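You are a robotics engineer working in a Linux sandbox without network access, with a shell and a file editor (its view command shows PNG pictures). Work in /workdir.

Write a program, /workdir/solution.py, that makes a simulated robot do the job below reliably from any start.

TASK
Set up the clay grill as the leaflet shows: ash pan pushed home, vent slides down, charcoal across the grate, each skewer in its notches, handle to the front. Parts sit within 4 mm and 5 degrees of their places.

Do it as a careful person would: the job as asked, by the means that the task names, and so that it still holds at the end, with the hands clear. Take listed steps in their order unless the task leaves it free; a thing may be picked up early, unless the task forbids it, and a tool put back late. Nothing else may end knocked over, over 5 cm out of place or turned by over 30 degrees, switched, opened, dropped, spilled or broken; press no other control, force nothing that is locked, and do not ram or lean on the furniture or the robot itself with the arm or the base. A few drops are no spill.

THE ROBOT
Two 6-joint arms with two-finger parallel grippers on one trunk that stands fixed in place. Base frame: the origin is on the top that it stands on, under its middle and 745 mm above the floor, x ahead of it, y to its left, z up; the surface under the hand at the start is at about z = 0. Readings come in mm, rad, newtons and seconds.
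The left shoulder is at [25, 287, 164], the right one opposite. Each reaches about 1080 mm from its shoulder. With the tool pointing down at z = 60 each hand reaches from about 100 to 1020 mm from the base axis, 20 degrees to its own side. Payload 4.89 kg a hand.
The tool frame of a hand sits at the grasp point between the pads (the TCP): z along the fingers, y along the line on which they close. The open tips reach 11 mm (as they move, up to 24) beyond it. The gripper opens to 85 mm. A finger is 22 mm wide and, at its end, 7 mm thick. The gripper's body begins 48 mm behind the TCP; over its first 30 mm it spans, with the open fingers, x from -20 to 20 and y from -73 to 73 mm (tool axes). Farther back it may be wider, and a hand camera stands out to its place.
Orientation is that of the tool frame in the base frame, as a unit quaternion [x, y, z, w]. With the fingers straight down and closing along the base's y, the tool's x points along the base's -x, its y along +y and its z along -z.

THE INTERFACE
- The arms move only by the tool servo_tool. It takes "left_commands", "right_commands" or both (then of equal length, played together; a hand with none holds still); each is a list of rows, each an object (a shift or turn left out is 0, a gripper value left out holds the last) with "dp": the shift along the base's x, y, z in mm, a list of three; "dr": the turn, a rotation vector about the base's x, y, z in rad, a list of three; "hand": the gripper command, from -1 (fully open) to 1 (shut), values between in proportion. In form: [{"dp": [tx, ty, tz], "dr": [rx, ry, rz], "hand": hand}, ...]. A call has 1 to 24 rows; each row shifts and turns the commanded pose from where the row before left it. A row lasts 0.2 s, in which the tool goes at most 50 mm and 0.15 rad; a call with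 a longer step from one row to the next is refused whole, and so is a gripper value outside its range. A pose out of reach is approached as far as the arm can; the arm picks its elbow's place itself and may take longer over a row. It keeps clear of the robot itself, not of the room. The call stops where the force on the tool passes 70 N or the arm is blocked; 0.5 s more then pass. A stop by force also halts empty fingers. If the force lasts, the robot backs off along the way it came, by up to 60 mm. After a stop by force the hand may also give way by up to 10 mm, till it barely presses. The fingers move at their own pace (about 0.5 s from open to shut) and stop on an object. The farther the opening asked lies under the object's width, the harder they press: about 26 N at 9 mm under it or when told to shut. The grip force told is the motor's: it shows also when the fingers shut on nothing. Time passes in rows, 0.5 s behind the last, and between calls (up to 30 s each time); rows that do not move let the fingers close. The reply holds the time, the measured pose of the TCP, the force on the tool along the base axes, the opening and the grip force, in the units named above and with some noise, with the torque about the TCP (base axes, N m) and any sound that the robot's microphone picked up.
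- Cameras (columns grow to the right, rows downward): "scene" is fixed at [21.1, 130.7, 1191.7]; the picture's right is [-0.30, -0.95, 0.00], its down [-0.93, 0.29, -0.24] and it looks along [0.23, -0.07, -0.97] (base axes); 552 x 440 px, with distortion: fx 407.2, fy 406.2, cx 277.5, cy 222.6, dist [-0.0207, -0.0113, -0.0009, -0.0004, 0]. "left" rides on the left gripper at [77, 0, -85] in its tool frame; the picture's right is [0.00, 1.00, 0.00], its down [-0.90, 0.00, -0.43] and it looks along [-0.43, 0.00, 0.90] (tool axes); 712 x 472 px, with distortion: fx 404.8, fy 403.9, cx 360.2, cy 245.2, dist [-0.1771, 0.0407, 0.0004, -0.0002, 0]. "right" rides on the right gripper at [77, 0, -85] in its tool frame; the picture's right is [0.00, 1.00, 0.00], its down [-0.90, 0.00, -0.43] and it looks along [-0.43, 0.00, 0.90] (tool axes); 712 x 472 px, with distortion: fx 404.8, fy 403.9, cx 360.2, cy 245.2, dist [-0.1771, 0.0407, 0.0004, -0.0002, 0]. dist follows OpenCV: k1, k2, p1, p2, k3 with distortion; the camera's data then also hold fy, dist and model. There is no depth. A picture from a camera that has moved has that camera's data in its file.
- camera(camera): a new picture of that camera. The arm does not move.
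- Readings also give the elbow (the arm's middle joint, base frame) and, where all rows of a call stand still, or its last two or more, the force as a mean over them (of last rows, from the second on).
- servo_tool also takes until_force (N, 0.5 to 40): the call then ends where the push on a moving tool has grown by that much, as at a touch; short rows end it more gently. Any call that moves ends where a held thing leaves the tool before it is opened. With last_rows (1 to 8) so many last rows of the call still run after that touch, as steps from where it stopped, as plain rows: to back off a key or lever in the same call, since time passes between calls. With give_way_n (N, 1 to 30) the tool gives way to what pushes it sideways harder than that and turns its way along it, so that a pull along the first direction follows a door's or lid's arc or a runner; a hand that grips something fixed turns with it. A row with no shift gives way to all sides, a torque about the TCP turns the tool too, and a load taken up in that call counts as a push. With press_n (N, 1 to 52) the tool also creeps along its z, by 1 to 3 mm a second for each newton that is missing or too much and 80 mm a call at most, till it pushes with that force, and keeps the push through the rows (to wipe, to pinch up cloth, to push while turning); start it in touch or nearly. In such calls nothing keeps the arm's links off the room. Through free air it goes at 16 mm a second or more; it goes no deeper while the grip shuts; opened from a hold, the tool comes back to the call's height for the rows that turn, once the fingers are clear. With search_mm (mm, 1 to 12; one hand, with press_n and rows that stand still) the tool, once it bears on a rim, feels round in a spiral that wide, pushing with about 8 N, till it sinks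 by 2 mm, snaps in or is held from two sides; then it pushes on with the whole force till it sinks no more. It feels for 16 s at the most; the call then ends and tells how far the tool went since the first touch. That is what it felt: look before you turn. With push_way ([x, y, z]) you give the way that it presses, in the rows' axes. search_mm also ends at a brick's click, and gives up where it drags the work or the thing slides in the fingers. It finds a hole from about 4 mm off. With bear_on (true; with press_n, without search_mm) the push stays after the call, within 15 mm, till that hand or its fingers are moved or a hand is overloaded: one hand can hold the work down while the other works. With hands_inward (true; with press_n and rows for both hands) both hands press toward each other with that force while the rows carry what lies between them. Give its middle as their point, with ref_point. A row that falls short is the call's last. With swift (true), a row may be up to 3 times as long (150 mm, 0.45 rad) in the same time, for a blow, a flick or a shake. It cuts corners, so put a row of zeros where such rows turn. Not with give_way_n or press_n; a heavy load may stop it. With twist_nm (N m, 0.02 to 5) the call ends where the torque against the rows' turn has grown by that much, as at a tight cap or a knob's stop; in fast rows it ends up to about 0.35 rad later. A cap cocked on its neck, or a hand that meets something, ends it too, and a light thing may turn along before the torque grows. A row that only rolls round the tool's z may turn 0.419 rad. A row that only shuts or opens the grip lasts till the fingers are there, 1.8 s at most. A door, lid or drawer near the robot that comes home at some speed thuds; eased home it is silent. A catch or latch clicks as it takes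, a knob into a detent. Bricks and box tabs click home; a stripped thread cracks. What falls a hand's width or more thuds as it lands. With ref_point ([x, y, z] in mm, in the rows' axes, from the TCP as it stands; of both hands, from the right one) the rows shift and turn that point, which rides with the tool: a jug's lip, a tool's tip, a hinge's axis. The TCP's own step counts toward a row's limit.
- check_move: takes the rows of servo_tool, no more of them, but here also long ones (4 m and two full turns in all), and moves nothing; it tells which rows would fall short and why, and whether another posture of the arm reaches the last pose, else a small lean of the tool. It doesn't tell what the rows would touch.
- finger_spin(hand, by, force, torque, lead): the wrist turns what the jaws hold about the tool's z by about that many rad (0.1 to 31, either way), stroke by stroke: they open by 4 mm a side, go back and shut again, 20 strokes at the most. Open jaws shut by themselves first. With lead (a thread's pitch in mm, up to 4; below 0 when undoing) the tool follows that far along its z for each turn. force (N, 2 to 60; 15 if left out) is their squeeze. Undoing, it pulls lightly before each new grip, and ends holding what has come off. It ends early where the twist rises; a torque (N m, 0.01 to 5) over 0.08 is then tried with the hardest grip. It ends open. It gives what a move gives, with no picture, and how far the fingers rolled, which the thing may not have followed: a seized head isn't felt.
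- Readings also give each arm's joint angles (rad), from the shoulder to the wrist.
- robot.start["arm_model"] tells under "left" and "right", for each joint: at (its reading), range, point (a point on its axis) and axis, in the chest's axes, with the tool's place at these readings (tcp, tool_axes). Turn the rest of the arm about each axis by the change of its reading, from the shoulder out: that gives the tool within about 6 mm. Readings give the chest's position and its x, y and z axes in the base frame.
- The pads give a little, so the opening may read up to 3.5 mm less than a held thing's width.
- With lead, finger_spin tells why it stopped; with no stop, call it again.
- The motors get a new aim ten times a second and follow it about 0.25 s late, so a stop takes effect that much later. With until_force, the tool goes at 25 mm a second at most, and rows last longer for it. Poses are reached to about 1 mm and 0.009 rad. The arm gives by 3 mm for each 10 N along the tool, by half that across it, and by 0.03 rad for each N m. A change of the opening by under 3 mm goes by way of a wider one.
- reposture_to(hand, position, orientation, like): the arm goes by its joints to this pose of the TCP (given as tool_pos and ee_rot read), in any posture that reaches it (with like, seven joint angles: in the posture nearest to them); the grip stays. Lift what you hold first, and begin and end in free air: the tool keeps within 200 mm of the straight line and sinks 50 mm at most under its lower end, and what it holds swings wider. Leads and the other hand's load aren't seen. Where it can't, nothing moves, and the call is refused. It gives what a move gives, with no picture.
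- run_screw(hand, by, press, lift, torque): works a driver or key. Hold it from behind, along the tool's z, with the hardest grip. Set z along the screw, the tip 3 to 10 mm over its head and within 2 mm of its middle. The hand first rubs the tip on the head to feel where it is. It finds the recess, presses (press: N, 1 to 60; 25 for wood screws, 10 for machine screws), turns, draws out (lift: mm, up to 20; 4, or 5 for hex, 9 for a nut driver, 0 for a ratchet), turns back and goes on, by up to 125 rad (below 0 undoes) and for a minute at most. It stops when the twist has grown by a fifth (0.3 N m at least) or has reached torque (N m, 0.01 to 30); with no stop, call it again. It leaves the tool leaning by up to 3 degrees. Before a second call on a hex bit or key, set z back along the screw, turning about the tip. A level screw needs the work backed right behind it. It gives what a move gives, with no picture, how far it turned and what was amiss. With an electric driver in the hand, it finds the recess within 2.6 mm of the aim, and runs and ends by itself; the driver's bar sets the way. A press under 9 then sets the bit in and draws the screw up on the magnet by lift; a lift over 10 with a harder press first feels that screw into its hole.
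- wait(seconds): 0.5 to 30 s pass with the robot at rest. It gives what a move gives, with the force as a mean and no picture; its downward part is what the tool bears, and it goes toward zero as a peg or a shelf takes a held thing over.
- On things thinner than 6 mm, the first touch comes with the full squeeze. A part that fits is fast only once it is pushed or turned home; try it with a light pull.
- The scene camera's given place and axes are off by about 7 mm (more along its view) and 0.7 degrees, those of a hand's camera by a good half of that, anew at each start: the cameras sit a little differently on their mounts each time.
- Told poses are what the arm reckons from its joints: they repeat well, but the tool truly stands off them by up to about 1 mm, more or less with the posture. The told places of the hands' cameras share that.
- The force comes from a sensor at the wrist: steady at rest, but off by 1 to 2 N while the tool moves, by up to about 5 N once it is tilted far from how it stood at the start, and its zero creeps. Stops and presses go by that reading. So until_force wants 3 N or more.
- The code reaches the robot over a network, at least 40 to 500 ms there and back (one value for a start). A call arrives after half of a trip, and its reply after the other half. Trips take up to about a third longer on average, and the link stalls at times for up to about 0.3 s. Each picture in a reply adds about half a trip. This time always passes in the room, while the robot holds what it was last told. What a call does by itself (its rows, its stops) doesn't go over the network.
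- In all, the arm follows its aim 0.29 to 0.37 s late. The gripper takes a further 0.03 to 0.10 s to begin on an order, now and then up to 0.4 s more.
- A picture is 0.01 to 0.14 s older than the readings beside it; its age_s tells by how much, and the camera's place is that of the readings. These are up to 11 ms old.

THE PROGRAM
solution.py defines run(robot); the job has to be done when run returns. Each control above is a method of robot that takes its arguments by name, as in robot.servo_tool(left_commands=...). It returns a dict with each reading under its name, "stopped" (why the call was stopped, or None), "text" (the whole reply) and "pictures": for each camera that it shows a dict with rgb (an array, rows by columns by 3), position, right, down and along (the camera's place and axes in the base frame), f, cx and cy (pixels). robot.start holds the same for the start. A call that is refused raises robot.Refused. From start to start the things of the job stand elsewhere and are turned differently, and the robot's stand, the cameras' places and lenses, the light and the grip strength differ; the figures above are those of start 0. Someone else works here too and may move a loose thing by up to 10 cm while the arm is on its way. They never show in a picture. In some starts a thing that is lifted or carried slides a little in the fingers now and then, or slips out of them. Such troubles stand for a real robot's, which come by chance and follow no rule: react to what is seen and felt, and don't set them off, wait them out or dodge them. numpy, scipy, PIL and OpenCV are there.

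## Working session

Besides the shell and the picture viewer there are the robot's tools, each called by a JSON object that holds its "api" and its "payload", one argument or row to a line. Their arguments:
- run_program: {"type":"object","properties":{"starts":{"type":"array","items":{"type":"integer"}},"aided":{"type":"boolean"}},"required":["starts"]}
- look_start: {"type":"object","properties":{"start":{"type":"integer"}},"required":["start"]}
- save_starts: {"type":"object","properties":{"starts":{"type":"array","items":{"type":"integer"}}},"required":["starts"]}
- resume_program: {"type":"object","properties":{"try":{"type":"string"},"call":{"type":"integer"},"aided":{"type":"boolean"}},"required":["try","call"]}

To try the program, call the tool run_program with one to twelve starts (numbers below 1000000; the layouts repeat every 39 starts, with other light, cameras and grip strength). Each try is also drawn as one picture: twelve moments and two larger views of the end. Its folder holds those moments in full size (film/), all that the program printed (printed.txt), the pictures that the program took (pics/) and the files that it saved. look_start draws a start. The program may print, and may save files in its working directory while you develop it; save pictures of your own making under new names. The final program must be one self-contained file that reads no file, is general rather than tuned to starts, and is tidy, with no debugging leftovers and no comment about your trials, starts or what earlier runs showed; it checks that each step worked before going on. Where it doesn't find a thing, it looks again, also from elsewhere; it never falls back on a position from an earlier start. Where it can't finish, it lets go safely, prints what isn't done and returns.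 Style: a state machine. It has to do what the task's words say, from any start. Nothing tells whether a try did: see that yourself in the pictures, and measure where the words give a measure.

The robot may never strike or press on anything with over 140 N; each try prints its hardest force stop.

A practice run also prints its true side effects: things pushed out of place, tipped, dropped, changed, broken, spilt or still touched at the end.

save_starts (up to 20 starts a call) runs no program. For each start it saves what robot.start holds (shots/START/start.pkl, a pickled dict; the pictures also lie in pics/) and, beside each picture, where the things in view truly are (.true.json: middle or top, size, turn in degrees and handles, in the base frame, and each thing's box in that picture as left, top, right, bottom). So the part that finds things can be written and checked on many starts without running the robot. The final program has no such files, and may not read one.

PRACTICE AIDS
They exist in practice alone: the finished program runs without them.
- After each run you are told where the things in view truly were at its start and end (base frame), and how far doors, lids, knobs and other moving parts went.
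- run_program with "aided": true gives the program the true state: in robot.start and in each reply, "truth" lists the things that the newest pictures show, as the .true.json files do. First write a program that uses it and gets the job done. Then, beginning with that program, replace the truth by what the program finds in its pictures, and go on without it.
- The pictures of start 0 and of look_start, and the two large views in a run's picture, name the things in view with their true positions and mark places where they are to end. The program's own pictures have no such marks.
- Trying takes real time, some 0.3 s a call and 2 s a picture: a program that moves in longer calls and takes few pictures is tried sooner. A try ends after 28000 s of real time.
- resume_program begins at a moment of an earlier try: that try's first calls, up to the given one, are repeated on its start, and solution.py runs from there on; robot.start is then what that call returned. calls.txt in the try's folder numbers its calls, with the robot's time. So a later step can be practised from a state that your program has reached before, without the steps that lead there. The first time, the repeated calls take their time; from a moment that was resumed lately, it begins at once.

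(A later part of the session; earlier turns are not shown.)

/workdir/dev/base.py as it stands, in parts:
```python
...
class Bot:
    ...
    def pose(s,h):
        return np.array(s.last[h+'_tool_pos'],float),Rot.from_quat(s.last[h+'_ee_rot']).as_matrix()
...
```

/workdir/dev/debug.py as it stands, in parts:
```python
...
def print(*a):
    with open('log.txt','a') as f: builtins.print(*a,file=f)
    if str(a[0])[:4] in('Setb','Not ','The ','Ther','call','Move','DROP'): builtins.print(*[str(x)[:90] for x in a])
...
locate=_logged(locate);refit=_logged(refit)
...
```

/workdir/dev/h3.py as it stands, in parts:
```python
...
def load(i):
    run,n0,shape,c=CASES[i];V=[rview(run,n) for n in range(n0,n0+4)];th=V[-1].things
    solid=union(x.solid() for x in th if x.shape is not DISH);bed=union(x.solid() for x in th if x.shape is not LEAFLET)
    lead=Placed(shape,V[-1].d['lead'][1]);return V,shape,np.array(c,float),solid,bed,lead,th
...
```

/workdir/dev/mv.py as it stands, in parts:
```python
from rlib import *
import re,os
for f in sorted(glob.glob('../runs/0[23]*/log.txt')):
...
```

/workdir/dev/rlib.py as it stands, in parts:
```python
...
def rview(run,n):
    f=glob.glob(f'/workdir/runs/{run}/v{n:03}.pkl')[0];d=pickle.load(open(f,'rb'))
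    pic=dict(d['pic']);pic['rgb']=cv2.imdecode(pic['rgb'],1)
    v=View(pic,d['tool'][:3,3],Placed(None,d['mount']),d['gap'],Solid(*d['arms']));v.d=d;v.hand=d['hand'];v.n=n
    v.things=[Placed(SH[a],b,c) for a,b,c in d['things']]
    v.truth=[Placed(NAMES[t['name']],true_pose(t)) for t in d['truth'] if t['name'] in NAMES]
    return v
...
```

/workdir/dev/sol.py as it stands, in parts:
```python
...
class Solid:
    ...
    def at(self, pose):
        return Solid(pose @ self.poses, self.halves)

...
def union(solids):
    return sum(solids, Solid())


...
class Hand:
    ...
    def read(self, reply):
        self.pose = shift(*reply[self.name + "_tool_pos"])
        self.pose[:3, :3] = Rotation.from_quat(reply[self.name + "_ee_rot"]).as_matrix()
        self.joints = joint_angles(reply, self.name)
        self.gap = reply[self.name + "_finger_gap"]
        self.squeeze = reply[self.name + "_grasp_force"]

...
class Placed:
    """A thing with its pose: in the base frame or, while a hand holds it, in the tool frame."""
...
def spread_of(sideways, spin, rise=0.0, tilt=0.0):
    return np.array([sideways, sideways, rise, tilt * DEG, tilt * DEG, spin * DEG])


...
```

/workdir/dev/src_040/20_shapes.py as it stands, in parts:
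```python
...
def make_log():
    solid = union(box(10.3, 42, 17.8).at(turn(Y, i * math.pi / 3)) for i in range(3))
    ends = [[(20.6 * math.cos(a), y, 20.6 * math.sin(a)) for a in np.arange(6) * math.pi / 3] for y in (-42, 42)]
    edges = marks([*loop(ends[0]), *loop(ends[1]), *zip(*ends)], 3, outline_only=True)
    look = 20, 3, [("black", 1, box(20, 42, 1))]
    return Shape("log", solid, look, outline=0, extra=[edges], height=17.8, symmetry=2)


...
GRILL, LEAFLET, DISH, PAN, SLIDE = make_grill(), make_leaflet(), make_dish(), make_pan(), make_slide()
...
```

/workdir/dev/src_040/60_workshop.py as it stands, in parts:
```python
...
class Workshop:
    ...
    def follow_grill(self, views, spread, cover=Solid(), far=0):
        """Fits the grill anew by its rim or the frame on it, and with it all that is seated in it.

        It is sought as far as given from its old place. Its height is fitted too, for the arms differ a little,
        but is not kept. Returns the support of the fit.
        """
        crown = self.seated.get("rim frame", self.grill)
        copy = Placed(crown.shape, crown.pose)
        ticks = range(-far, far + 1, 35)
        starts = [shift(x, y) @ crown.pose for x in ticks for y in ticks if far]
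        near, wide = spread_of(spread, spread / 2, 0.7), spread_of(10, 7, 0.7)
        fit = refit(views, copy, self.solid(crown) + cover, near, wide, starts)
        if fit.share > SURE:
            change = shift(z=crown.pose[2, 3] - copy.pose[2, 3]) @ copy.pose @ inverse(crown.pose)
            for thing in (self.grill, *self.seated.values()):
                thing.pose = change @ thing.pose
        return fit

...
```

View /workdir/dev/a.png

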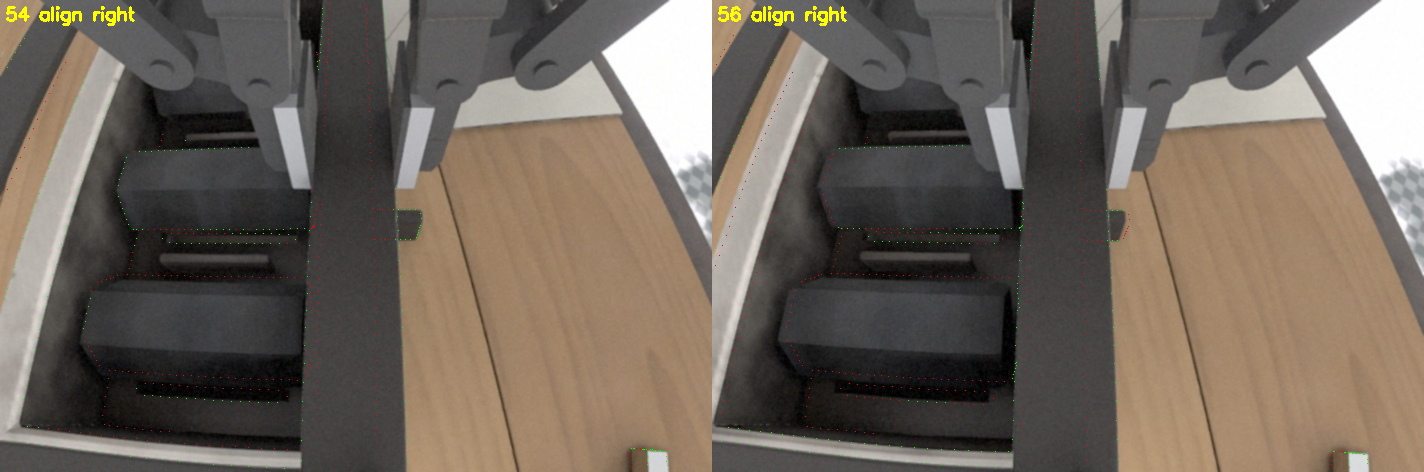

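```bash
cd /workdir/dev; export OMP_NUM_THREADS=1 OPENBLAS_NUM_THREADS=1; sed -i 's/for a in np.arange(6) \* math.pi \/ 3\] for y in (-42, 42)\]/for a in np.arange(6) * math.pi \/ 3]\n            for y in (-41.5, 41.5)]/' src/20_shapes.py; grep -n -A8 'def make_log' src/20_shapes.py; ./build.sh dev/debug.py; cat > /tmp/t.py <<'E'
import sys;sys.path.insert(0,'/workdir/dev')
from rlib import *
import re
res={}
for f in sorted(glob.glob('../runs/03[3-9]_*/log.txt')):
    run=f.split('/')[2];txt=open(f).read()
    for m in re.finditer(r'fit v\[(\d+)\] (rim frame|notched bar|grate|log|vent slide|\w+ skewer) held s=(\S+) .*truth \[(.*?)\].*\n +fit v\[\d+\] (grill|rim frame) s=',txt):
        n=int(m.group(1))
        if not os.path.exists(f'../runs/{run}/v{n:03}.pkl') or float(m.group(3))<0.6: continue
        v=rview(run,n);load=[t for t in v.things if t.held][0];eh=np.array(m.group(4).split(),float)[:2]
        crown=v.things[v.d['seated']['rim frame']] if 'rim frame' in v.d['seated'] else v.things[0]
        tr=[t for t in v.truth if t.shape is crown.shape]
        if not tr: continue
        solid=union(o.solid() for o in v.things if o is not crown and o.shape is not DISH and not o.held)+load.solid().at(v.tool)
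        name=m.group(2).split()[-1]
        for k,sp in (('none',None),('z.7',spread_of(.6,.3,.7)),('z.2',spread_of(.6,.3,.2)),('z0',spread_of(.6,.3,0))):
            c=Placed(crown.shape,crown.pose)
            if sp is not None: locate([v],c,solid,sp)
            e=c.pose[:2,3]-tr[0].pose[:2,3]
            res.setdefault((name,k),[]).append([*(e-eh),*e])
for k,v in sorted(res.items()):
    v=np.array(v);r=np.hypot(v[:,0],v[:,1]);print(k,len(v),'rel rms',np.sqrt((r**2).mean()).round(2),'max',r.max().round(1),'abs',np.sqrt((v[:,2:]**2).sum(1).mean()).round(2))
E
sed -i 's/^import re/import re,os/' /tmp/t.py; python3 /tmp/t.py
```

```text
144:def make_log():
145-    solid = union(box(10.3, 42, 17.8).at(turn(Y, i * math.pi / 3)) for i in range(3))
146-    ends = [[(20.6 * math.cos(a), y, 20.6 * math.sin(a)) for a in np.arange(6) * math.pi / 3]
147-            for y in (-41.5, 41.5)]
148-    edges = marks([*loop(ends[0]), *loop(ends[1]), *zip(*ends)], 3, outline_only=True)
149-    look = 20, 3, [("black", 1, box(20, 42, 1))]
150-    return Shape("log", solid, look, outline=0, extra=[edges], height=17.8, symmetry=2)
151-
152-
('bar', 'none') 47 rel rms 1.07 max 1.8 abs 0.74
('bar', 'z.2') 47 rel rms 1.05 max 1.9 abs 0.76
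('bar', 'z.7') 47 rel rms 0.99 max 1.8 abs 0.77
('bar', 'z0') 47 rel rms 1.25 max 2.8 abs 1.03
('frame', 'none') 28 rel rms 1.44 max 3.3 abs 1.0
('frame', 'z.2') 28 rel rms 1.29 max 2.8 abs 0.93
('frame', 'z.7') 28 rel rms 2.09 max 3.4 abs 1.74
('frame', 'z0') 28 rel rms 1.15 max 2.8 abs 0.84
('grate', 'none') 29 rel rms 1.32 max 2.7 abs 1.04
('grate', 'z.2') 29 rel rms 0.94 max 2.6 abs 0.75
('grate', 'z.7') 29 rel rms 1.23 max 3.6 abs 1.03
('grate', 'z0') 29 rel rms 0.98 max 2.7 abs 0.78
('log', 'none') 171 rel rms 1.07 max 2.6 abs 0.85
('log', 'z.2') 171 rel rms 0.88 max 1.9 abs 0.78
('log', 'z.7') 171 rel rms 0.9 max 1.9 abs 0.81
('log', 'z0') 171 rel rms 0.91 max 2.0 abs 0.8
('skewer', 'none') 74 rel rms 1.24 max 3.4 abs 0.84
('skewer', 'z.2') 74 rel rms 1.18 max 2.3 abs 0.85
('skewer', 'z.7') 74 rel rms 1.25 max 3.3 abs 0.92
('skewer', 'z0') 74 rel rms 1.17 max 2.5 abs 0.82
('slide', 'none') 77 rel rms 1.34 max 3.3 abs 0.72
('slide', 'z.2') 77 rel rms 1.21 max 3.4 abs 0.73
('slide', 'z.7') 77 rel rms 1.17 max 3.4 abs 0.73
('slide', 'z0') 77 rel rms 1.22 max 3.4 abs 0.75
```

```bash
cd /workdir; sed -i 's|spread_of(spread, spread / 2, 0.7), spread_of(10, 7, 0.7)|spread_of(spread, spread / 2, spread / 3.5), spread_of(10, 7, 0.7)|' dev/src/60_workshop.py; dev/build.sh dev/debug.py; cd dev; export OMP_NUM_THREADS=1 OPENBLAS_NUM_THREADS=1; (python3 sim.py 0 3 7 > /tmp/s1.txt 2>&1 & python3 sim.py 11 19 30 > /tmp/s2.txt 2>&1; wait); cat /tmp/s1.txt /tmp/s2.txt | grep -E 'log|FAIL|Trace|Error|no way' | cut -c1-150 | head -40
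```

```text
0 19 2116 push(1.0, 21) pan:r22/5 sli:l0/7 sli:l13/3 gra:l20/5 log:r0/3 log:l0/3 log:r0/4 fra:r0/6 bar:r0/4 bar:l0/4 ske:r0/4 ske:r0/3 ske:r0/5 OK
3 14 1646 pan:r26/5 sli:r7/6 sli:r20/4 gra:l0/2 log:r20/5 log:r20/6 fra:r0/6 bar:r0/4 bar:l0/4 ske:r0/3 ske:r0/6 ske:r0/4 OK
7 20 1954 pan:r30/4 sli:l13/5 sli:r7/7 gra:r0/6 log:l0/3 log:l0/3 log:r20/6 fra:l0/6 bar:l0/4 bar:l0/4 ske:r0/3 ske:r0/6 ske:r0/4 OK
11 21 1908 pan:r30/4 sli:l7/5 sli:l13/3 gra:l20/6 log:l0/3 log:r0/3 log:r30/7 fra:l0/6 bar:r0/4 bar:l0/4 ske:r0/3 ske:r0/6 ske:r0/4 OK
19 15 1804 push(1.0, 12) pan:l18/5 sli:l13/3 sli:l0/9 gra:l10/3 log:r0/3 log:r30/10 fra:l0/6 bar:r0/4 bar:l0/4 ske:r0/4 ske:r0/2 ske:r0/5 OK
30 16 1888 pan:r26/4 sli:l0/9 sli:r13/3 gra:l0/2 log:r0/3 log:r10/4 log:r10/5 fra:r0/6 bar:r0/4 bar:l0/4 ske:r0/3 ske:r0/6 ske:r0/4 OK
```

{"api": "run_program", "payload": {
  "starts": [90,91,92,93,94,95,96,97,98,99,100,101],
  "aided": true
}}

```text
start 90: the program ran to its end; ended at 870 s after 442 calls; force stops 0; side effects: none; picture: runs/046_start90/film.png
truly, at the start (base frame, mm): clay grill middle [485.0, 50.0, 58.0], turned -88.0 degrees; ash pan middle [279.0, 20.0, 15.0], turned 91.0 degrees; fire grate middle [284.0, 380.0, 11.0], turned -92.0 degrees; charcoal log middle [57.0, -154.0, 18.0], turned -25.0 degrees; charcoal log middle [191.0, -132.0, 18.0], turned -50.0 degrees; charcoal log middle [184.0, -251.0, 18.0], turned -127.0 degrees; vent slide middle [299.0, -114.0, 22.0], turned 128.0 degrees; vent slide middle [397.0, -183.0, 22.0], turned -165.0 degrees; rim frame middle [429.0, 339.0, 13.0], turned -92.0 degrees; notched bar middle [543.0, 349.0, 8.0], turned -96.0 degrees; notched bar middle [615.0, -206.0, 8.0], turned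 79.0 degrees; dumpling skewer middle [375.0, -350.0, 18.0], turned -77.0 degrees; leek skewer middle [386.0, -401.0, 16.0], turned -77.0 degrees; meatball skewer middle [397.0, -279.0, 18.0], turned 116.0 degrees; leaflet middle [678.0, 242.0, 133.0], turned -90.0 degrees; square dish middle [376.0, -350.0, 6.0], turned -77.0 degrees
truly, at the end (base frame, mm): clay grill middle [486.0, 50.0, 58.0], turned -88.0 degrees; ash pan middle [460.0, 49.0, 41.0], turned -88.0 degrees; fire grate middle [485.0, 50.0, 69.0], turned -87.0 degrees; charcoal log middle [490.0, -16.0, 82.0], turned -87.0 degrees; charcoal log middle [484.0, 116.0, 82.0], turned -88.0 degrees; charcoal log middle [486.0, 50.0, 82.0], turned -87.0 degrees; vent slide middle [480.0, 191.0, 52.0], turned 92.0 degrees; vent slide middle [492.0, -90.0, 52.0], turned -88.0 degrees; rim frame middle [486.0, 50.0, 116.0], turned -87.0 degrees; notched bar middle [432.0, 46.0, 127.0], turned -87.0 degrees; notched bar middle [541.0, 52.0, 127.0], turned 93.0 degrees; dumpling skewer middle [467.0, 114.0, 130.0], turned -88.0 degrees; leek skewer middle [469.0, 49.0, 130.0], turned -87.0 degrees; meatball skewer middle [472.0, -17.0, 130.0], turned -88.0 degrees
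Setback: the log is not where it was seen
Setback: the right hand stopped on its way: the arm fell short
Setback: the left hand stopped on its way: the arm fell short
Setback: the left hand stopped on its way: the arm fell short
The grill is set up.
calls 442 pics 98 time 870.2 cpu 60.884066454

start 91: the program ran to its end; ended at 862 s after 393 calls; force stops 0; side effects: none; picture: runs/046_start91/film.png
truly, at the start (base frame, mm): clay grill middle [475.0, 33.0, 58.0], turned -93.0 degrees; ash pan middle [270.0, 49.0, 15.0], turned -84.0 degrees; fire grate middle [218.0, 288.0, 11.0], turned -116.0 degrees; charcoal log middle [291.0, -102.0, 18.0], turned -24.0 degrees; charcoal log middle [362.0, -264.0, 18.0], turned -118.0 degrees; charcoal log middle [238.0, -369.0, 18.0], turned 106.0 degrees; vent slide middle [372.0, -140.0, 22.0], turned -101.0 degrees; vent slide middle [539.0, -183.0, 22.0], turned -155.0 degrees; rim frame middle [420.0, 349.0, 13.0], turned -101.0 degrees; notched bar middle [552.0, 326.0, 8.0], turned -85.0 degrees; notched bar middle [681.0, -76.0, 8.0], turned 126.0 degrees; dumpling skewer middle [546.0, -339.0, 18.0], turned -91.0 degrees; leek skewer middle [530.0, -404.0, 16.0], turned -88.0 degrees; meatball skewer middle [548.0, -287.0, 18.0], turned -91.0 degrees; square dish middle [548.0, -339.0, 6.0], turned -91.0 degrees; leaflet middle [691.0, 281.0, 133.0], turned -92.0 degrees
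truly, at the end (base frame, mm): clay grill middle [475.0, 33.0, 58.0], turned -93.0 degrees; ash pan middle [450.0, 34.0, 41.0], turned -93.0 degrees; fire grate middle [475.0, 33.0, 69.0], turned -93.0 degrees; charcoal log middle [473.0, -33.0, 82.0], turned -93.0 degrees; charcoal log middle [479.0, 98.0, 82.0], turned -93.0 degrees; charcoal log middle [477.0, 33.0, 82.0], turned 87.0 degrees; vent slide middle [468.0, -108.0, 52.0], turned -93.0 degrees; vent slide middle [483.0, 174.0, 52.0], turned 87.0 degrees; rim frame middle [476.0, 32.0, 116.0], turned -93.0 degrees; notched bar middle [531.0, 29.0, 127.0], turned -93.0 degrees; notched bar middle [421.0, 35.0, 127.0], turned 87.0 degrees; dumpling skewer middle [464.0, 99.0, 130.0], turned -93.0 degrees; leek skewer middle [458.0, 32.0, 130.0], turned -93.0 degrees; meatball skewer middle [455.0, -33.0, 130.0], turned -93.0 degrees
Setback: the ash pan is not where it was seen
The grill is set up.
calls 393 pics 93 time 862.2 cpu 53.760199105

start 92: the program ran to its end; ended at 785 s after 399 calls; force stops 0; side effects: none; picture: runs/046_start92/film.png
truly, at the start (base frame, mm): clay grill middle [442.0, -261.0, 58.0], turned -88.0 degrees; ash pan middle [253.0, -249.0, 15.0], turned -110.0 degrees; fire grate middle [183.0, 13.0, 11.0], turned -77.0 degrees; charcoal log middle [267.0, -413.0, 18.0], turned -111.0 degrees; charcoal log middle [179.0, -537.0, 18.0], turned 98.0 degrees; charcoal log middle [327.0, -595.0, 18.0], turned 154.0 degrees; vent slide middle [341.0, -496.0, 22.0], turned -125.0 degrees; vent slide middle [432.0, -461.0, 22.0], turned 114.0 degrees; rim frame middle [375.0, 50.0, 13.0], turned -83.0 degrees; notched bar middle [500.0, 68.0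, 8.0], turned -86.0 degrees; notched bar middle [620.0, -393.0, 8.0], turned -70.0 degrees; dumpling skewer middle [495.0, -629.0, 18.0], turned -94.0 degrees; leek skewer middle [491.0, -681.0, 16.0], turned -94.0 degrees; meatball skewer middle [498.0, -577.0, 18.0], turned -94.0 degrees; leaflet middle [676.0, -14.0, 133.0], turned -90.0 degrees; square dish middle [496.0, -629.0, 6.0], turned -94.0 degrees
truly, at the end (base frame, mm): clay grill middle [442.0, -261.0, 58.0], turned -88.0 degrees; ash pan middle [417.0, -262.0, 41.0], turned -89.0 degrees; fire grate middle [442.0, -261.0, 69.0], turned -88.0 degrees; charcoal log middle [446.0, -326.0, 82.0], turned 91.0 degrees; charcoal log middle [443.0, -261.0, 82.0], turned 92.0 degrees; charcoal log middle [440.0, -195.0, 82.0], turned -88.0 degrees; vent slide middle [438.0, -121.0, 52.0], turned 92.0 degrees; vent slide middle [446.0, -402.0, 52.0], turned -88.0 degrees; rim frame middle [442.0, -260.0, 116.0], turned -88.0 degrees; notched bar middle [388.0, -261.0, 127.0], turned -88.0 degrees; notched bar middle [497.0, -258.0, 127.0], turned -89.0 degrees; dumpling skewer middle [425.0, -194.0, 130.0], turned -89.0 degrees; leek skewer middle [425.0, -260.0, 130.0], turned -88.0 degrees; meatball skewer middle [427.0, -326.0, 130.0], turned -88.0 degrees; pine panel middle [406.0, 450.0, 78.0], turned -90.0 degrees; maple panel middle [355.0, 450.0, 78.0], turned -90.0 degrees
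Setback: the notched bar is not where it was seen
The grill is set up.
calls 399 pics 89 time 785.2 cpu 52.346544882

start 93: the program ran to its end; ended at 682 s after 365 calls; force stops 0; side effects: none; picture: runs/046_start93/film.png
truly, at the start (base frame, mm): clay grill middle [419.0, 96.0, 58.0], turned -90.0 degrees; ash pan middle [243.0, 118.0, 15.0], turned -84.0 degrees; fire grate middle [245.0, 368.0, 11.0], turned -94.0 degrees; charcoal log middle [256.0, -13.0, 18.0], turned -91.0 degrees; charcoal log middle [197.0, -166.0, 18.0], turned 129.0 degrees; vent slide middle [325.0, -142.0, 22.0], turned -94.0 degrees; vent slide middle [487.0, -116.0, 22.0], turned 100.0 degrees; rim frame middle [402.0, 423.0, 13.0], turned -87.0 degrees; notched bar middle [507.0, 380.0, 8.0], turned -90.0 degrees; notched bar middle [610.0, -102.0, 8.0], turned 69.0 degrees; dumpling skewer middle [395.0, -308.0, 18.0], turned -86.0 degrees; leek skewer middle [399.0, -360.0, 16.0], turned -86.0 degrees; meatball skewer middle [392.0, -256.0, 18.0], turned -86.0 degrees; leaflet middle [642.0, 327.0, 133.0], turned -90.0 degrees; square dish middle [397.0, -308.0, 6.0], turned -86.0 degrees
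truly, at the end (base frame, mm): clay grill middle [419.0, 95.0, 58.0], turned -90.0 degrees; ash pan middle [393.0, 96.0, 41.0], turned -90.0 degrees; fire grate middle [419.0, 96.0, 69.0], turned -90.0 degrees; charcoal log middle [417.0, 163.0, 82.0], turned -90.0 degrees; charcoal log middle [418.0, 96.0, 82.0], turned 91.0 degrees; charcoal log middle [419.0, 31.0, 82.0], turned 91.0 degrees; vent slide middle [420.0, -45.0, 52.0], turned -90.0 degrees; vent slide middle [418.0, 237.0, 52.0], turned 90.0 degrees; rim frame middle [419.0, 95.0, 116.0], turned -90.0 degrees; notched bar middle [363.0, 94.0, 127.0], turned -90.0 degrees; notched bar middle [474.0, 95.0, 127.0], turned 90.0 degrees; dumpling skewer middle [403.0, 160.0, 130.0], turned -90.0 degrees; leek skewer middle [401.0, 94.0, 130.0], turned -89.0 degrees; meatball skewer middle [402.0, 29.0, 130.0], turned -90.0 degrees
The grill is set up.
calls 365 pics 84 time 682.2 cpu 53.131521574

start 94: the program ran to its end; ended at 874 s after 437 calls; force stops 0; side effects: none; picture: runs/046_start94/film.png
truly, at the start (base frame, mm): clay grill middle [497.0, -58.0, 58.0], turned -86.0 degrees; ash pan middle [273.0, -42.0, 15.0], turned -94.0 degrees; fire grate middle [232.0, 292.0, 11.0], turned 76.0 degrees; charcoal log middle [180.0, -181.0, 18.0], turned 119.0 degrees; charcoal log middle [171.0, -266.0, 18.0], turned -100.0 degrees; charcoal log middle [197.0, -363.0, 18.0], turned -90.0 degrees; vent slide middle [277.0, -232.0, 22.0], turned -66.0 degrees; vent slide middle [527.0, -278.0, 22.0], turned -5.0 degrees; rim frame middle [427.0, 254.0, 13.0], turned -93.0 degrees; notched bar middle [554.0, 261.0, 8.0], turned -101.0 degrees; notched bar middle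 [660.0, -302.0, 8.0], turned 60.0 degrees; dumpling skewer middle [441.0, -451.0, 18.0], turned -87.0 degrees; leek skewer middle [443.0, -503.0, 16.0], turned -87.0 degrees; meatball skewer middle [438.0, -399.0, 18.0], turned -87.0 degrees; square dish middle [442.0, -451.0, 6.0], turned -87.0 degrees; leaflet middle [697.0, 108.0, 133.0], turned -90.0 degrees
truly, at the end (base frame, mm): clay grill middle [497.0, -57.0, 58.0], turned -86.0 degrees; ash pan middle [472.0, -59.0, 41.0], turned -86.0 degrees; fire grate middle [498.0, -57.0, 69.0], turned 94.0 degrees; charcoal log middle [492.0, 9.0, 82.0], turned 95.0 degrees; charcoal log middle [502.0, -123.0, 82.0], turned -83.0 degrees; charcoal log middle [496.0, -58.0, 82.0], turned 95.0 degrees; vent slide middle [509.0, -198.0, 52.0], turned -86.0 degrees; vent slide middle [486.0, 83.0, 52.0], turned 94.0 degrees; rim frame middle [497.0, -58.0, 116.0], turned -86.0 degrees; notched bar middle [442.0, -63.0, 127.0], turned -85.0 degrees; notched bar middle [552.0, -54.0, 127.0], turned 95.0 degrees; dumpling skewer middle [476.0, 5.0, 130.0], turned -85.0 degrees; leek skewer middle [479.0, -60.0, 130.0], turned -85.0 degrees; meatball skewer middle [486.0, -125.0, 130.0], turned -85.0 degrees; pine panel middle [406.0, 650.0, 78.0], turned -90.0 degrees; maple panel middle [355.0, 650.0, 78.0], turned -90.0 degrees
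Setback: the left vent slide lies 2 mm and 4 degrees off its place
The grill is set up.
calls 437 pics 102 time 874.0 cpu 58.404121239

start 95: the program ran to its end; ended at 811 s after 375 calls; force stops 0; side effects: none; picture: runs/046_start95/film.png
truly, at the start (base frame, mm): clay grill middle [460.0, 30.0, 58.0], turned -90.0 degrees; fire grate middle [235.0, 323.0, 11.0], turned -68.0 degrees; charcoal log middle [343.0, -392.0, 18.0], turned 134.0 degrees; vent slide middle [381.0, -186.0, 22.0], turned -75.0 degrees; vent slide middle [455.0, -160.0, 22.0], turned -146.0 degrees; rim frame middle [431.0, 351.0, 13.0], turned -100.0 degrees; notched bar middle [573.0, 366.0, 8.0], turned -85.0 degrees; notched bar middle [651.0, -130.0, 8.0], turned 144.0 degrees; dumpling skewer middle [534.0, -352.0, 18.0], turned -104.0 degrees; leek skewer middle [521.0, -402.0, 16.0], turned -104.0 degrees; meatball skewer middle [547.0, -301.0, 18.0], turned -104.0 degrees; leaflet middle [699.0, 282.0, 133.0], turned -90.0 degrees; square dish middle [535.0, -352.0, 6.0], turned -104.0 degrees
truly, at the end (base frame, mm): clay grill middle [460.0, 30.0, 58.0], turned -90.0 degrees; ash pan middle [435.0, 29.0, 41.0], turned -90.0 degrees; fire grate middle [460.0, 29.0, 69.0], turned -90.0 degrees; charcoal log middle [460.0, 96.0, 82.0], turned -90.0 degrees; charcoal log middle [460.0, -37.0, 82.0], turned 90.0 degrees; charcoal log middle [460.0, 29.0, 82.0], turned -90.0 degrees; vent slide middle [461.0, 171.0, 52.0], turned 90.0 degrees; vent slide middle [461.0, -111.0, 52.0], turned -90.0 degrees; rim frame middle [460.0, 30.0, 116.0], turned -90.0 degrees; notched bar middle [515.0, 29.0, 127.0], turned -90.0 degrees; notched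 bar middle [406.0, 29.0, 127.0], turned 90.0 degrees; dumpling skewer middle [445.0, 95.0, 130.0], turned -90.0 degrees; leek skewer middle [443.0, 29.0, 130.0], turned -90.0 degrees; meatball skewer middle [444.0, -38.0, 130.0], turned -90.0 degrees
The grill is set up.
calls 375 pics 87 time 811.2 cpu 49.613634373

start 96: the program ran to its end; ended at 702 s after 372 calls; force stops 0; side effects: none; picture: runs/046_start96/film.png
truly, at the start (base frame, mm): clay grill middle [503.0, 34.0, 58.0], turned -96.0 degrees; ash pan middle [268.0, 47.0, 15.0], turned -107.0 degrees; fire grate middle [215.0, 311.0, 11.0], turned -85.0 degrees; charcoal log middle [349.0, -111.0, 18.0], turned -56.0 degrees; charcoal log middle [90.0, -59.0, 18.0], turned 17.0 degrees; charcoal log middle [245.0, -339.0, 18.0], turned 171.0 degrees; vent slide middle [252.0, -93.0, 22.0], turned -99.0 degrees; vent slide middle [442.0, -172.0, 22.0], turned 103.0 degrees; rim frame middle [399.0, 328.0, 13.0], turned -84.0 degrees; notched bar middle [564.0, 356.0, 8.0], turned -84.0 degrees; notched bar middle [720.0, -314.0, 8.0], turned 101.0 degrees; dumpling skewer middle [468.0, -354.0, 18.0], turned 76.0 degrees; leek skewer middle [437.0, -399.0, 16.0], turned -104.0 degrees; meatball skewer middle [462.0, -298.0, 18.0], turned -104.0 degrees; leaflet middle [699.0, 280.0, 133.0], turned -90.0 degrees; square dish middle [451.0, -349.0, 6.0], turned -104.0 degrees
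truly, at the end (base frame, mm): clay grill middle [504.0, 34.0, 58.0], turned -96.0 degrees; ash pan middle [478.0, 36.0, 41.0], turned -96.0 degrees; fire grate middle [503.0, 35.0, 69.0], turned -96.0 degrees; charcoal log middle [511.0, 100.0, 82.0], turned -97.0 degrees; charcoal log middle [496.0, -31.0, 82.0], turned -97.0 degrees; charcoal log middle [503.0, 35.0, 82.0], turned -96.0 degrees; vent slide middle [489.0, -106.0, 52.0], turned -96.0 degrees; rim frame middle [504.0, 34.0, 116.0], turned -96.0 degrees; notched bar middle [559.0, 28.0, 127.0], turned -96.0 degrees; notched bar middle [449.0, 40.0, 127.0], turned 84.0 degrees; dumpling skewer middle [494.0, 101.0, 130.0], turned -96.0 degrees; leek skewer middle [487.0, 36.0, 130.0], turned -96.0 degrees; meatball skewer middle [480.0, -30.0, 130.0], turned -96.0 degrees
The grill is set up.
calls 372 pics 82 time 701.8 cpu 48.141310377

start 97: the program ran to its end; ended at 843 s after 507 calls; force stops 0; side effects: none; picture: runs/046_start97/film.png
truly, at the start (base frame, mm): clay grill middle [479.0, 33.0, 58.0], turned 71.0 degrees; ash pan middle [261.0, 6.0, 15.0], turned -93.0 degrees; fire grate middle [209.0, 259.0, 11.0], turned -118.0 degrees; charcoal log middle [222.0, -183.0, 18.0], turned -61.0 degrees; charcoal log middle [243.0, -424.0, 18.0], turned -21.0 degrees; charcoal log middle [65.0, -232.0, 18.0], turned -38.0 degrees; vent slide middle [383.0, -154.0, 22.0], turned -89.0 degrees; vent slide middle [514.0, -160.0, 22.0], turned 108.0 degrees; rim frame middle [422.0, 343.0, 13.0], turned -95.0 degrees; notched bar middle [565.0, 369.0, 8.0], turned -97.0 degrees; notched bar middle [664.0, -206.0, 8.0], turned -110.0 degrees; dumpling skewer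 middle [426.0, -315.0, 18.0], turned -90.0 degrees; leek skewer middle [530.0, -467.0, 11.0], turned 85.0 degrees; meatball skewer middle [426.0, -263.0, 18.0], turned -90.0 degrees; square dish middle [427.0, -315.0, 6.0], turned -90.0 degrees; leaflet middle [699.0, 280.0, 133.0], turned -90.0 degrees
truly, at the end (base frame, mm): clay grill middle [478.0, 33.0, 58.0], turned 71.0 degrees; ash pan middle [503.0, 24.0, 41.0], turned 71.0 degrees; fire grate middle [479.0, 33.0, 69.0], turned -109.0 degrees; charcoal log middle [458.0, -29.0, 82.0], turned -109.0 degrees; charcoal log middle [478.0, 32.0, 82.0], turned 71.0 degrees; charcoal log middle [501.0, 95.0, 82.0], turned -109.0 degrees; vent slide middle [525.0, 166.0, 52.0], turned 71.0 degrees; vent slide middle [433.0, -100.0, 52.0], turned -109.0 degrees; rim frame middle [478.0, 32.0, 116.0], turned -109.0 degrees; notched bar middle [530.0, 15.0, 127.0], turned -109.0 degrees; notched bar middle [426.0, 50.0, 127.0], turned -109.0 degrees; dumpling skewer middle [471.0, -36.0, 130.0], turned 71.0 degrees; leek skewer middle [493.0, 28.0, 130.0], turned 72.0 degrees; meatball skewer middle [513.0, 90.0, 130.0], turned 71.0 degrees
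Setback: the right hand stopped on its way: stopped in row 12 (right hand): the held thing left the
Setback: the right hand stopped on its way: stopped in row 9 (right hand): the held thing left the 
Setback: the left hand stopped on its way: stopped in row 3 (left hand): the held thing left the to
Setback: the right hand stopped on its way: stopped in row 3 (right hand): the held thing left the 
The grill is set up.
calls 507 pics 126 time 842.6 cpu 75.94251359

start 98: the program ran to its end; ended at 1106 s after 494 calls; force stops 0; side effects: none; picture: runs/046_start98/film.png
truly, at the start (base frame, mm): clay grill middle [484.0, 49.0, 58.0], turned -87.0 degrees; ash pan middle [280.0, 83.0, 15.0], turned 72.0 degrees; fire grate middle [221.0, 321.0, 11.0], turned -106.0 degrees; charcoal log middle [239.0, -197.0, 18.0], turned 18.0 degrees; charcoal log middle [109.0, -294.0, 18.0], turned -135.0 degrees; charcoal log middle [403.0, -459.0, 18.0], turned 174.0 degrees; vent slide middle [380.0, -131.0, 22.0], turned 128.0 degrees; vent slide middle [505.0, -165.0, 22.0], turned 80.0 degrees; rim frame middle [437.0, 360.0, 13.0], turned -82.0 degrees; notched bar middle [573.0, 350.0, 8.0], turned -89.0 degrees; notched bar middle [697.0, -165.0, 8.0], turned 88.0 degrees; dumpling skewer middle [425.0, -315.0, 18.0], turned -90.0 degrees; leek skewer middle [425.0, -367.0, 16.0], turned -90.0 degrees; meatball skewer middle [425.0, -263.0, 18.0], turned -90.0 degrees; leaflet middle [699.0, 280.0, 133.0], turned -90.0 degrees; square dish middle [427.0, -315.0, 6.0], turned -90.0 degrees
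truly, at the end (base frame, mm): clay grill middle [484.0, 49.0, 58.0], turned -86.0 degrees; ash pan middle [459.0, 47.0, 41.0], turned -87.0 degrees; fire grate middle [484.0, 50.0, 69.0], turned -86.0 degrees; charcoal log middle [481.0, 115.0, 82.0], turned 93.0 degrees; charcoal log middle [483.0, 50.0, 82.0], turned -87.0 degrees; charcoal log middle [488.0, -16.0, 82.0], turned -86.0 degrees; vent slide middle [476.0, 190.0, 52.0], turned 94.0 degrees; vent slide middle [493.0, -92.0, 52.0], turned -86.0 degrees; rim frame middle [485.0, 48.0, 116.0], turned -86.0 degrees; notched bar middle [429.0, 44.0, 127.0], turned -86.0 degrees; notched bar middle [539.0, 51.0, 127.0], turned 94.0 degrees; dumpling skewer middle [465.0, 113.0, 130.0], turned -86.0 degrees; leek skewer middle [467.0, 46.0, 130.0], turned -86.0 degrees; meatball skewer middle [471.0, -19.0, 130.0], turned -86.0 degrees
Setback: the ash pan is no longer held as it was taken
Setback: the left hand stopped on its way: the arm fell short
Setback: the right hand stopped before the log: the arm fell short
Setback: the right hand stopped before the log: the arm fell short
The grill is set up.
calls 494 pics 104 time 1105.8 cpu 67.433722579

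start 99: the program ran to its end; ended at 725 s after 437 calls; force stops 0; side effects: none; picture: runs/046_start99/film.png
truly, at the start (base frame, mm): clay grill middle [487.0, 45.0, 58.0], turned -96.0 degrees; ash pan middle [294.0, 30.0, 15.0], turned -101.0 degrees; fire grate middle [241.0, 253.0, 11.0], turned -109.0 degrees; charcoal log middle [218.0, -114.0, 18.0], turned -107.0 degrees; charcoal log middle [281.0, -265.0, 18.0], turned -76.0 degrees; charcoal log middle [223.0, -347.0, 18.0], turned 74.0 degrees; vent slide middle [374.0, -144.0, 22.0], turned -77.0 degrees; vent slide middle [488.0, -195.0, 22.0], turned 85.0 degrees; rim frame middle [438.0, 340.0, 13.0], turned -91.0 degrees; notched bar middle [551.0, 359.0, 8.0], turned -82.0 degrees; notched bar middle [650.0, -302.0, 8.0], turned 105.0 degrees; dumpling skewer middle [464.0, -358.0, 18.0], turned -88.0 degrees; leek skewer middle [466.0, -410.0, 16.0], turned -88.0 degrees; meatball skewer middle [461.0, -306.0, 18.0], turned -88.0 degrees; leaflet middle [688.0, 255.0, 133.0], turned -90.0 degrees; square dish middle [465.0, -358.0, 6.0], turned -88.0 degrees
truly, at the end (base frame, mm): clay grill middle [487.0, 45.0, 58.0], turned -96.0 degrees; ash pan middle [462.0, 47.0, 41.0], turned -96.0 degrees; fire grate middle [487.0, 45.0, 69.0], turned -95.0 degrees; charcoal log middle [494.0, 111.0, 82.0], turned -96.0 degrees; charcoal log middle [480.0, -20.0, 82.0], turned -96.0 degrees; charcoal log middle [487.0, 46.0, 82.0], turned 84.0 degrees; vent slide middle [472.0, -95.0, 52.0], turned -96.0 degrees; vent slide middle [501.0, 186.0, 52.0], turned 84.0 degrees; rim frame middle [487.0, 45.0, 116.0], turned -95.0 degrees; notched bar middle [542.0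, 40.0, 127.0], turned -95.0 degrees; notched bar middle [433.0, 50.0, 127.0], turned 85.0 degrees; dumpling skewer middle [477.0, 113.0, 130.0], turned -95.0 degrees; leek skewer middle [468.0, 47.0, 130.0], turned -95.0 degrees; meatball skewer middle [464.0, -19.0, 130.0], turned -95.0 degrees
Setback: the left hand stopped on its way: stopped in row 7 (left hand): the held thing left the to
Setback: the left hand stopped on its way: stopped in row 7 (left hand): the held thing left the to
The grill is set up.
calls 437 pics 107 time 725.1 cpu 65.224704506

start 100: the program ran to its end; ended at 735 s after 415 calls; force stops 0; side effects: none; picture: runs/046_start100/film.png
truly, at the start (base frame, mm): clay grill middle [416.0, 87.0, 58.0], turned -91.0 degrees; ash pan middle [230.0, 74.0, 15.0], turned -91.0 degrees; fire grate middle [212.0, 429.0, 11.0], turned -97.0 degrees; charcoal log middle [193.0, 238.0, 18.0], turned -129.0 degrees; charcoal log middle [48.0, -207.0, 18.0], turned -175.0 degrees; charcoal log middle [126.0, -143.0, 18.0], turned 2.0 degrees; vent slide middle [258.0, -81.0, 22.0], turned 28.0 degrees; vent slide middle [445.0, -124.0, 22.0], turned -58.0 degrees; rim frame middle [384.0, 418.0, 13.0], turned -95.0 degrees; notched bar middle [503.0, 370.0, 8.0], turned -89.0 degrees; notched bar middle [698.0, -184.0, 8.0], turned 88.0 degrees; dumpling skewer middle [365.0, -264.0, 18.0], turned -88.0 degrees; leek skewer middle [370.0, -395.0, 11.0], turned 56.0 degrees; meatball skewer middle [363.0, -212.0, 18.0], turned -88.0 degrees; leaflet middle [626.0, 286.0, 133.0], turned -90.0 degrees; square dish middle [366.0, -264.0, 6.0], turned -88.0 degrees
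truly, at the end (base frame, mm): clay grill middle [416.0, 87.0, 58.0], turned -91.0 degrees; ash pan middle [391.0, 86.0, 41.0], turned -91.0 degrees; fire grate middle [415.0, 87.0, 69.0], turned -91.0 degrees; charcoal log middle [415.0, 21.0, 82.0], turned -91.0 degrees; charcoal log middle [417.0, 87.0, 82.0], turned 88.0 degrees; charcoal log middle [417.0, 152.0, 82.0], turned 89.0 degrees; vent slide middle [414.0, -54.0, 52.0], turned -91.0 degrees; rim frame middle [417.0, 87.0, 116.0], turned -91.0 degrees; notched bar middle [363.0, 88.0, 127.0], turned -91.0 degrees; notched bar middle [472.0, 86.0, 127.0], turned 89.0 degrees; dumpling skewer middle [401.0, 154.0, 130.0], turned -91.0 degrees; leek skewer middle [399.0, 87.0, 130.0], turned -91.0 degrees; meatball skewer middle [399.0, 21.0, 130.0], turned -91.0 degrees
Setback: the left hand stopped on its way: stopped in row 6 (left hand): the held thing left the to
The grill is set up.
calls 415 pics 97 time 734.6 cpu 56.052692929

start 101: the program ran to its end; ended at 780 s after 393 calls; force stops 0; side effects: none; picture: runs/046_start101/film.png
truly, at the start (base frame, mm): clay grill middle [452.0, -38.0, 58.0], turned -92.0 degrees; ash pan middle [282.0, -3.0, 15.0], turned -94.0 degrees; fire grate middle [269.0, 384.0, 11.0], turned 80.0 degrees; charcoal log middle [279.0, -145.0, 18.0], turned -57.0 degrees; charcoal log middle [169.0, -221.0, 18.0], turned 173.0 degrees; charcoal log middle [263.0, -389.0, 18.0], turned -84.0 degrees; vent slide middle [327.0, -231.0, 22.0], turned -57.0 degrees; vent slide middle [434.0, -215.0, 22.0], turned 107.0 degrees; rim frame middle [436.0, 301.0, 13.0], turned -90.0 degrees; notched bar middle [568.0, 255.0, 8.0], turned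 -86.0 degrees; notched bar middle [635.0, -165.0, 8.0], turned -110.0 degrees; dumpling skewer middle [426.0, -365.0, 18.0], turned -90.0 degrees; leek skewer middle [441.0, -498.0, 11.0], turned 42.0 degrees; meatball skewer middle [426.0, -313.0, 18.0], turned -90.0 degrees; square dish middle [427.0, -365.0, 6.0], turned -90.0 degrees; leaflet middle [696.0, 250.0, 133.0], turned -89.0 degrees
truly, at the end (base frame, mm): clay grill middle [452.0, -38.0, 58.0], turned -92.0 degrees; ash pan middle [427.0, -37.0, 41.0], turned -92.0 degrees; fire grate middle [453.0, -38.0, 69.0], turned 88.0 degrees; charcoal log middle [455.0, 27.0, 82.0], turned 88.0 degrees; charcoal log middle [454.0, -38.0, 82.0], turned 88.0 degrees; charcoal log middle [451.0, -105.0, 82.0], turned -92.0 degrees; vent slide middle [457.0, 103.0, 52.0], turned 88.0 degrees; vent slide middle [448.0, -179.0, 52.0], turned -92.0 degrees; rim frame middle [453.0, -37.0, 116.0], turned -92.0 degrees; notched bar middle [399.0, -37.0, 127.0], turned -92.0 degrees; notched bar middle [508.0, -40.0, 127.0], turned -92.0 degrees; dumpling skewer middle [438.0, 28.0, 130.0], turned -92.0 degrees; leek skewer middle [438.0, -38.0, 130.0], turned -92.0 degrees; meatball skewer middle [434.0, -103.0, 130.0], turned -92.0 degrees
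The grill is set up.
calls 393 pics 85 time 780.4 cpu 52.734128396
```

```bash
cd /workdir/dev; export OMP_NUM_THREADS=1 OPENBLAS_NUM_THREADS=1; python3 fin.py ../runs/046_* | cut -c1-200; for s in 90 98; do echo == $s; grep -B4 -A2 -E 'fell short|no longer held' ../runs/046_start$s/log.txt | cut -c1-250; done
```

```text
046_start100 left l(1.0,-0.2,0) right (0.0,0.2,0) middle(-0.0,1.0,-1)
046_start101 left l(0.9,0.7,-0) right (1.0,1.3,-0) middle(-0.1,2.0,-0) leek s(0.5,2.5,-0)
046_start90 left l(-0.0,0.7,-0) right (0.1,1.3,1) middle(0.0,0.0,1)
046_start91 left l(0.9,0.4,0) right (0.0,1.6,0) middle(-0.1,2.0,0)
046_start92 left l(-0.0,-0.1,0) right (-0.9,2.1,-1) middle(0.0,1.0,0)
046_start93 left l(-2.0,-1.5,-0) right (-2.0,-0.5,1) middle(-1.0,-1.0,1)
046_start94 left v(282.0,0.6,-1) left l(-0.2,0.3,0) right (0.2,-0.3,2) middle(0.9,-1.1,0) dumpli(2.4,0.5,0)
046_start95 left l(0.0,-0.1,0) right (1.0,0.1,0) middle(1.0,0.0,0)
046_start96 left l(-0.4,-0.2,-1) right (-0.5,-0.9,-1) middle(-0.9,-1.1,0)
046_start97 left v(281.5,-2.1,-0) left l(0.9,-0.8,-0) right (0.1,-2.0,-0) middle(-0.9,-0.3,-0)
046_start98 left l(-0.1,1.1,-1) right (-0.9,-0.0,0) middle(-1.1,-0.9,-1)
046_start99 left l(-0.4,0.6,-0) right (-0.6,-0.7,-0) middle(-1.0,-0.1,-0) leek s(-0.3,-2.6,1)
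ash pan           mean [ 0.2 -0.7 -0.2] sd [0.7 0.5 0.3] max 1.9
right vent slide  mean [ 0.4  0.1 -0.1] sd [0.4 0.9 0.3] max 2.1
left vent slide   mean [46.4  0.1 -0.1] sd [105.2   0.7   0.3] max 282.0
grate             mean [-0.1 -0.2  0.1] sd [0.6 0.7 0.4] max 1.4
left log          mean [ 0.1  0.1 -0.2] sd [0.8 0.7 0.4] max 2.5
right log         mean [-0.2  0.2  0.2] sd [0.8 1.2 0.8] max 2.3
middle log        mean [-0.3  0.1  0. ] sd [0.7 1.1 0.5] max 2.0
rim frame         mean [0.  0.3 0.1] sd [0.7 0.5 0.4] max 1.4
back bar          mean [0.3 0.3 0.1] sd [0.8 0.5 0.4] max 1.5
front bar         mean [0.5 0.6 0.2] sd [0.9 0.9 0.3] max 2.2
dumpling skewer   mean [0.3 0.7 0. ] sd [1.1 0.7 0.4] max 2.5
leek skewer       mean [ 0.5 -0.5  0.3] sd [1.  1.2 0.2] max 2.6
meatball skewer   mean [0.2 0.1 0.1] sd [0.9 0.7 0.3] max 2.1
== 90
    fit v[40, 41] log s=0.40 last=[0.03, 62.07] d=[ 0.   0.  -0.1] r=[0. 0. 0.] vs truth [ 23.5 -55.3  -0.9] yaw 2.3 tilt 0.0/0
Setback: the log is not where it was seen
    fit v[42] grill s=1.00 last=[1.0, 314.46] d=[-0.3 -0.   0.8] r=[ 0.  0. -0.] vs truth [-0.2  0.5  5.3] yaw 0.3 tilt 0.0/0
[176 t=353] sight_grill up to v42 [] ['log']
Setback: the right hand stopped on its way: the arm fell short
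    fit v[46] grill s=1.00 last=[1.0, 314.43] d=[ 0.3 -0.1  0.7] r=[0. 0. 0.] vs truth [0.1 0.4 5.2] yaw 0.3 tilt 0.0/0
[186 t=372] sight_grill up to v46 [] ['log']
--
    fit v[55, 56] log s=0.87 last=[0.83, 31.3] d=[-0.1  0.3  0.9] r=[0.  0.1 0.3] vs truth [-1.3  0.4  0.7] yaw -0.4 tilt 0.1/0
    fit v[55, 56] log s=0.85 last=[0.93, 34.8] d=[0.6 0.5 0.9] r=[0.  0.1 0.1] vs truth [0.4 0.4 0.9] yaw 0.4 tilt 0.2/0
    VERIFY right log [-0.3 -0.   1.9] [-0.1  0.   0.3]
[225 t=450] PLAN log at [ 182.9 -251.4   17.8] -> middle log left lean 10 x [-0.  -1.  -0.2] open 63 cost 8.7 cpu 0.6
Setback: the left hand stopped on its way: the arm fell short
    fit v[57] grill s=1.00 last=[1.0, 318.67] d=[-0.4 -1.1  0.5] r=[ 0.   0.  -0.2] vs truth [-0.3 -1.1  5.1] yaw 0.1 tilt 0.0/0
[240 t=499] sight_grill up to v57 [] []
[240 t=499] PLAN log at [ 182.9 -251.4   17.8] -> middle log left lean 10 x [0.  1.  0.2] open 63 cost 8.7 cpu 0.6
Setback: the left hand stopped on its way: the arm fell short
    fit v[58] grill s=1.00 last=[1.0, 316.36] d=[ 0.2 -0.   0.2] r=[0.  0.  0.1] vs truth [-0.1 -1.1  4.7] yaw 0.2 tilt 0.0/0
[253 t=536] sight_grill up to v58 [] []
== 98
    fit v[17] grill s=0.00 last=[0.0, 0.0] d=[0. 0. 0.] r=[0. 0. 0.] vs truth [-0.   0.1  4.5] yaw 0.5 tilt 0.0/0
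    fit v[17, 18] ash pan held s=0.59 last=[0.93, 305.73] d=[-11.9   0.1  14.6] r=[ -0.1 -11.3  -0. ] vs truth [1.1 0.7 0.4] yaw -0.1 tilt 11.1/11
    fit v[18] grill s=0.00 last=[0.0, 0.0] d=[0. 0. 0.] r=[0. 0. 0.] vs truth [-0.   0.1  4.5] yaw 0.5 tilt 0.0/0
    fit v[17, 18, 19] ash pan held s=0.44 last=[0.15, 318.68] d=[-0.1  0.  -0. ] r=[-0.   0.1  0. ] vs truth [ 4.7  0.9 15.4] yaw -0.2 tilt 0.2/13
Setback: the ash pan is no longer held as it was taken
      stop: stopped in row 13 (left hand): touch [-0.7  0.3 -0.6] at [-0.3  0.4 -0.2] [0.2 0.1 0.1] []
    seated off [-0.3  0.4 -0.2] [0.2 0.1 0.1] squeeze 30.9 tries 0
--
    fit v[20] grill s=1.00 last=[1.0, 322.4] d=[-0.1  0.5 -0.2] r=[0. 0. 0.] vs truth [-0.2  0.6  4.3] yaw 0.5 tilt 0.0/0
[64 t=158] sight_grill up to v20 [] []
[64 t=158] PLAN ash pan at [280.   56.1   0. ] -> ash pan left lean 30 x [-0.   0.9  0.5] open 29.6 cost 3.7 cpu 0.9
    fit v[21] ash pan s=0.98 last=[0.98, 411.56] d=[-0.4  0.6 -0.4] r=[0.  0.  0.1] vs truth [ 0.7  0.7 -0.4] yaw 0.1 tilt 0.0/0
Setback: the left hand stopped on its way: the arm fell short
    fit v[22] grill s=1.00 last=[1.0, 322.68] d=[-0.1 -0.3  0.1] r=[ 0.  0. -0.] vs truth [-0.2  0.3  4.6] yaw 0.5 tilt 0.0/0
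[78 t=199] sight_grill up to v22 [] []
--
    VERIFY right log [ 0.2 -0.5  1.7] [-0.1 -0.2  0.7]
[234 t=534] PLAN log at [ 110.2 -295.1   17.8] -> [ 240.  -183.9] right lean 45 x [ 0.   0.7 -0.7] open 63 cost 14.7 cpu 2.0
    fit v[54] log s=0.96 last=[0.96, 58.54] d=[ 1.1 -1.  -0.7] r=[ 0.   0.  -0.1] vs truth [ 2.3 -2.1 -0.9] yaw -0.2 tilt 0.0/0
    fit v[54, 55] log s=0.96 last=[0.96, 72.0] d=[-0.9  1.   1.2] r=[ 0.   0.  -0.1] vs truth [ 1.4 -1.1  0.3] yaw -0.3 tilt 0.0/0
Setback: the right hand stopped before the log: the arm fell short
    fit v[56] grill s=1.00 last=[1.0, 321.26] d=[-0.1 -0.3  1. ] r=[ 0.  0. -0.] vs truth [ 0.7 -0.1  5.5] yaw -0.5 tilt 0.0/0
[255 t=594] sight_grill up to v56 [] []
[255 t=594] PLAN log at [ 110.4 -295.1   18.3] -> [ 240.  -183.9] right lean 45 x [-0.  -0.7  0.7] open 63 cost 14.6 cpu 2.1
    fit v[57] log s=0.95 last=[0.95, 57.32] d=[-1.9  1.7 -0.8] r=[0.  0.  0.1] vs truth [-0.5  0.6 -0.5] yaw -0.2 tilt 0.0/0
    fit v[57, 58] log s=0.98 last=[0.96, 59.22] d=[ 0.2 -0.  -0.1] r=[ 0.  0. -0.] vs truth [-0.3  0.6 -0.6] yaw -0.2 tilt 0.0/0
Setback: the right hand stopped before the log: the arm fell short
    fit v[59] grill s=1.00 last=[1.0, 322.33] d=[-0.1  1.   1. ] r=[ 0.  0. -0.] vs truth [0.6 0.9 5.5] yaw -0.5 tilt 0.0/0
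[275 t=651] sight_grill up to v59 [] []
```

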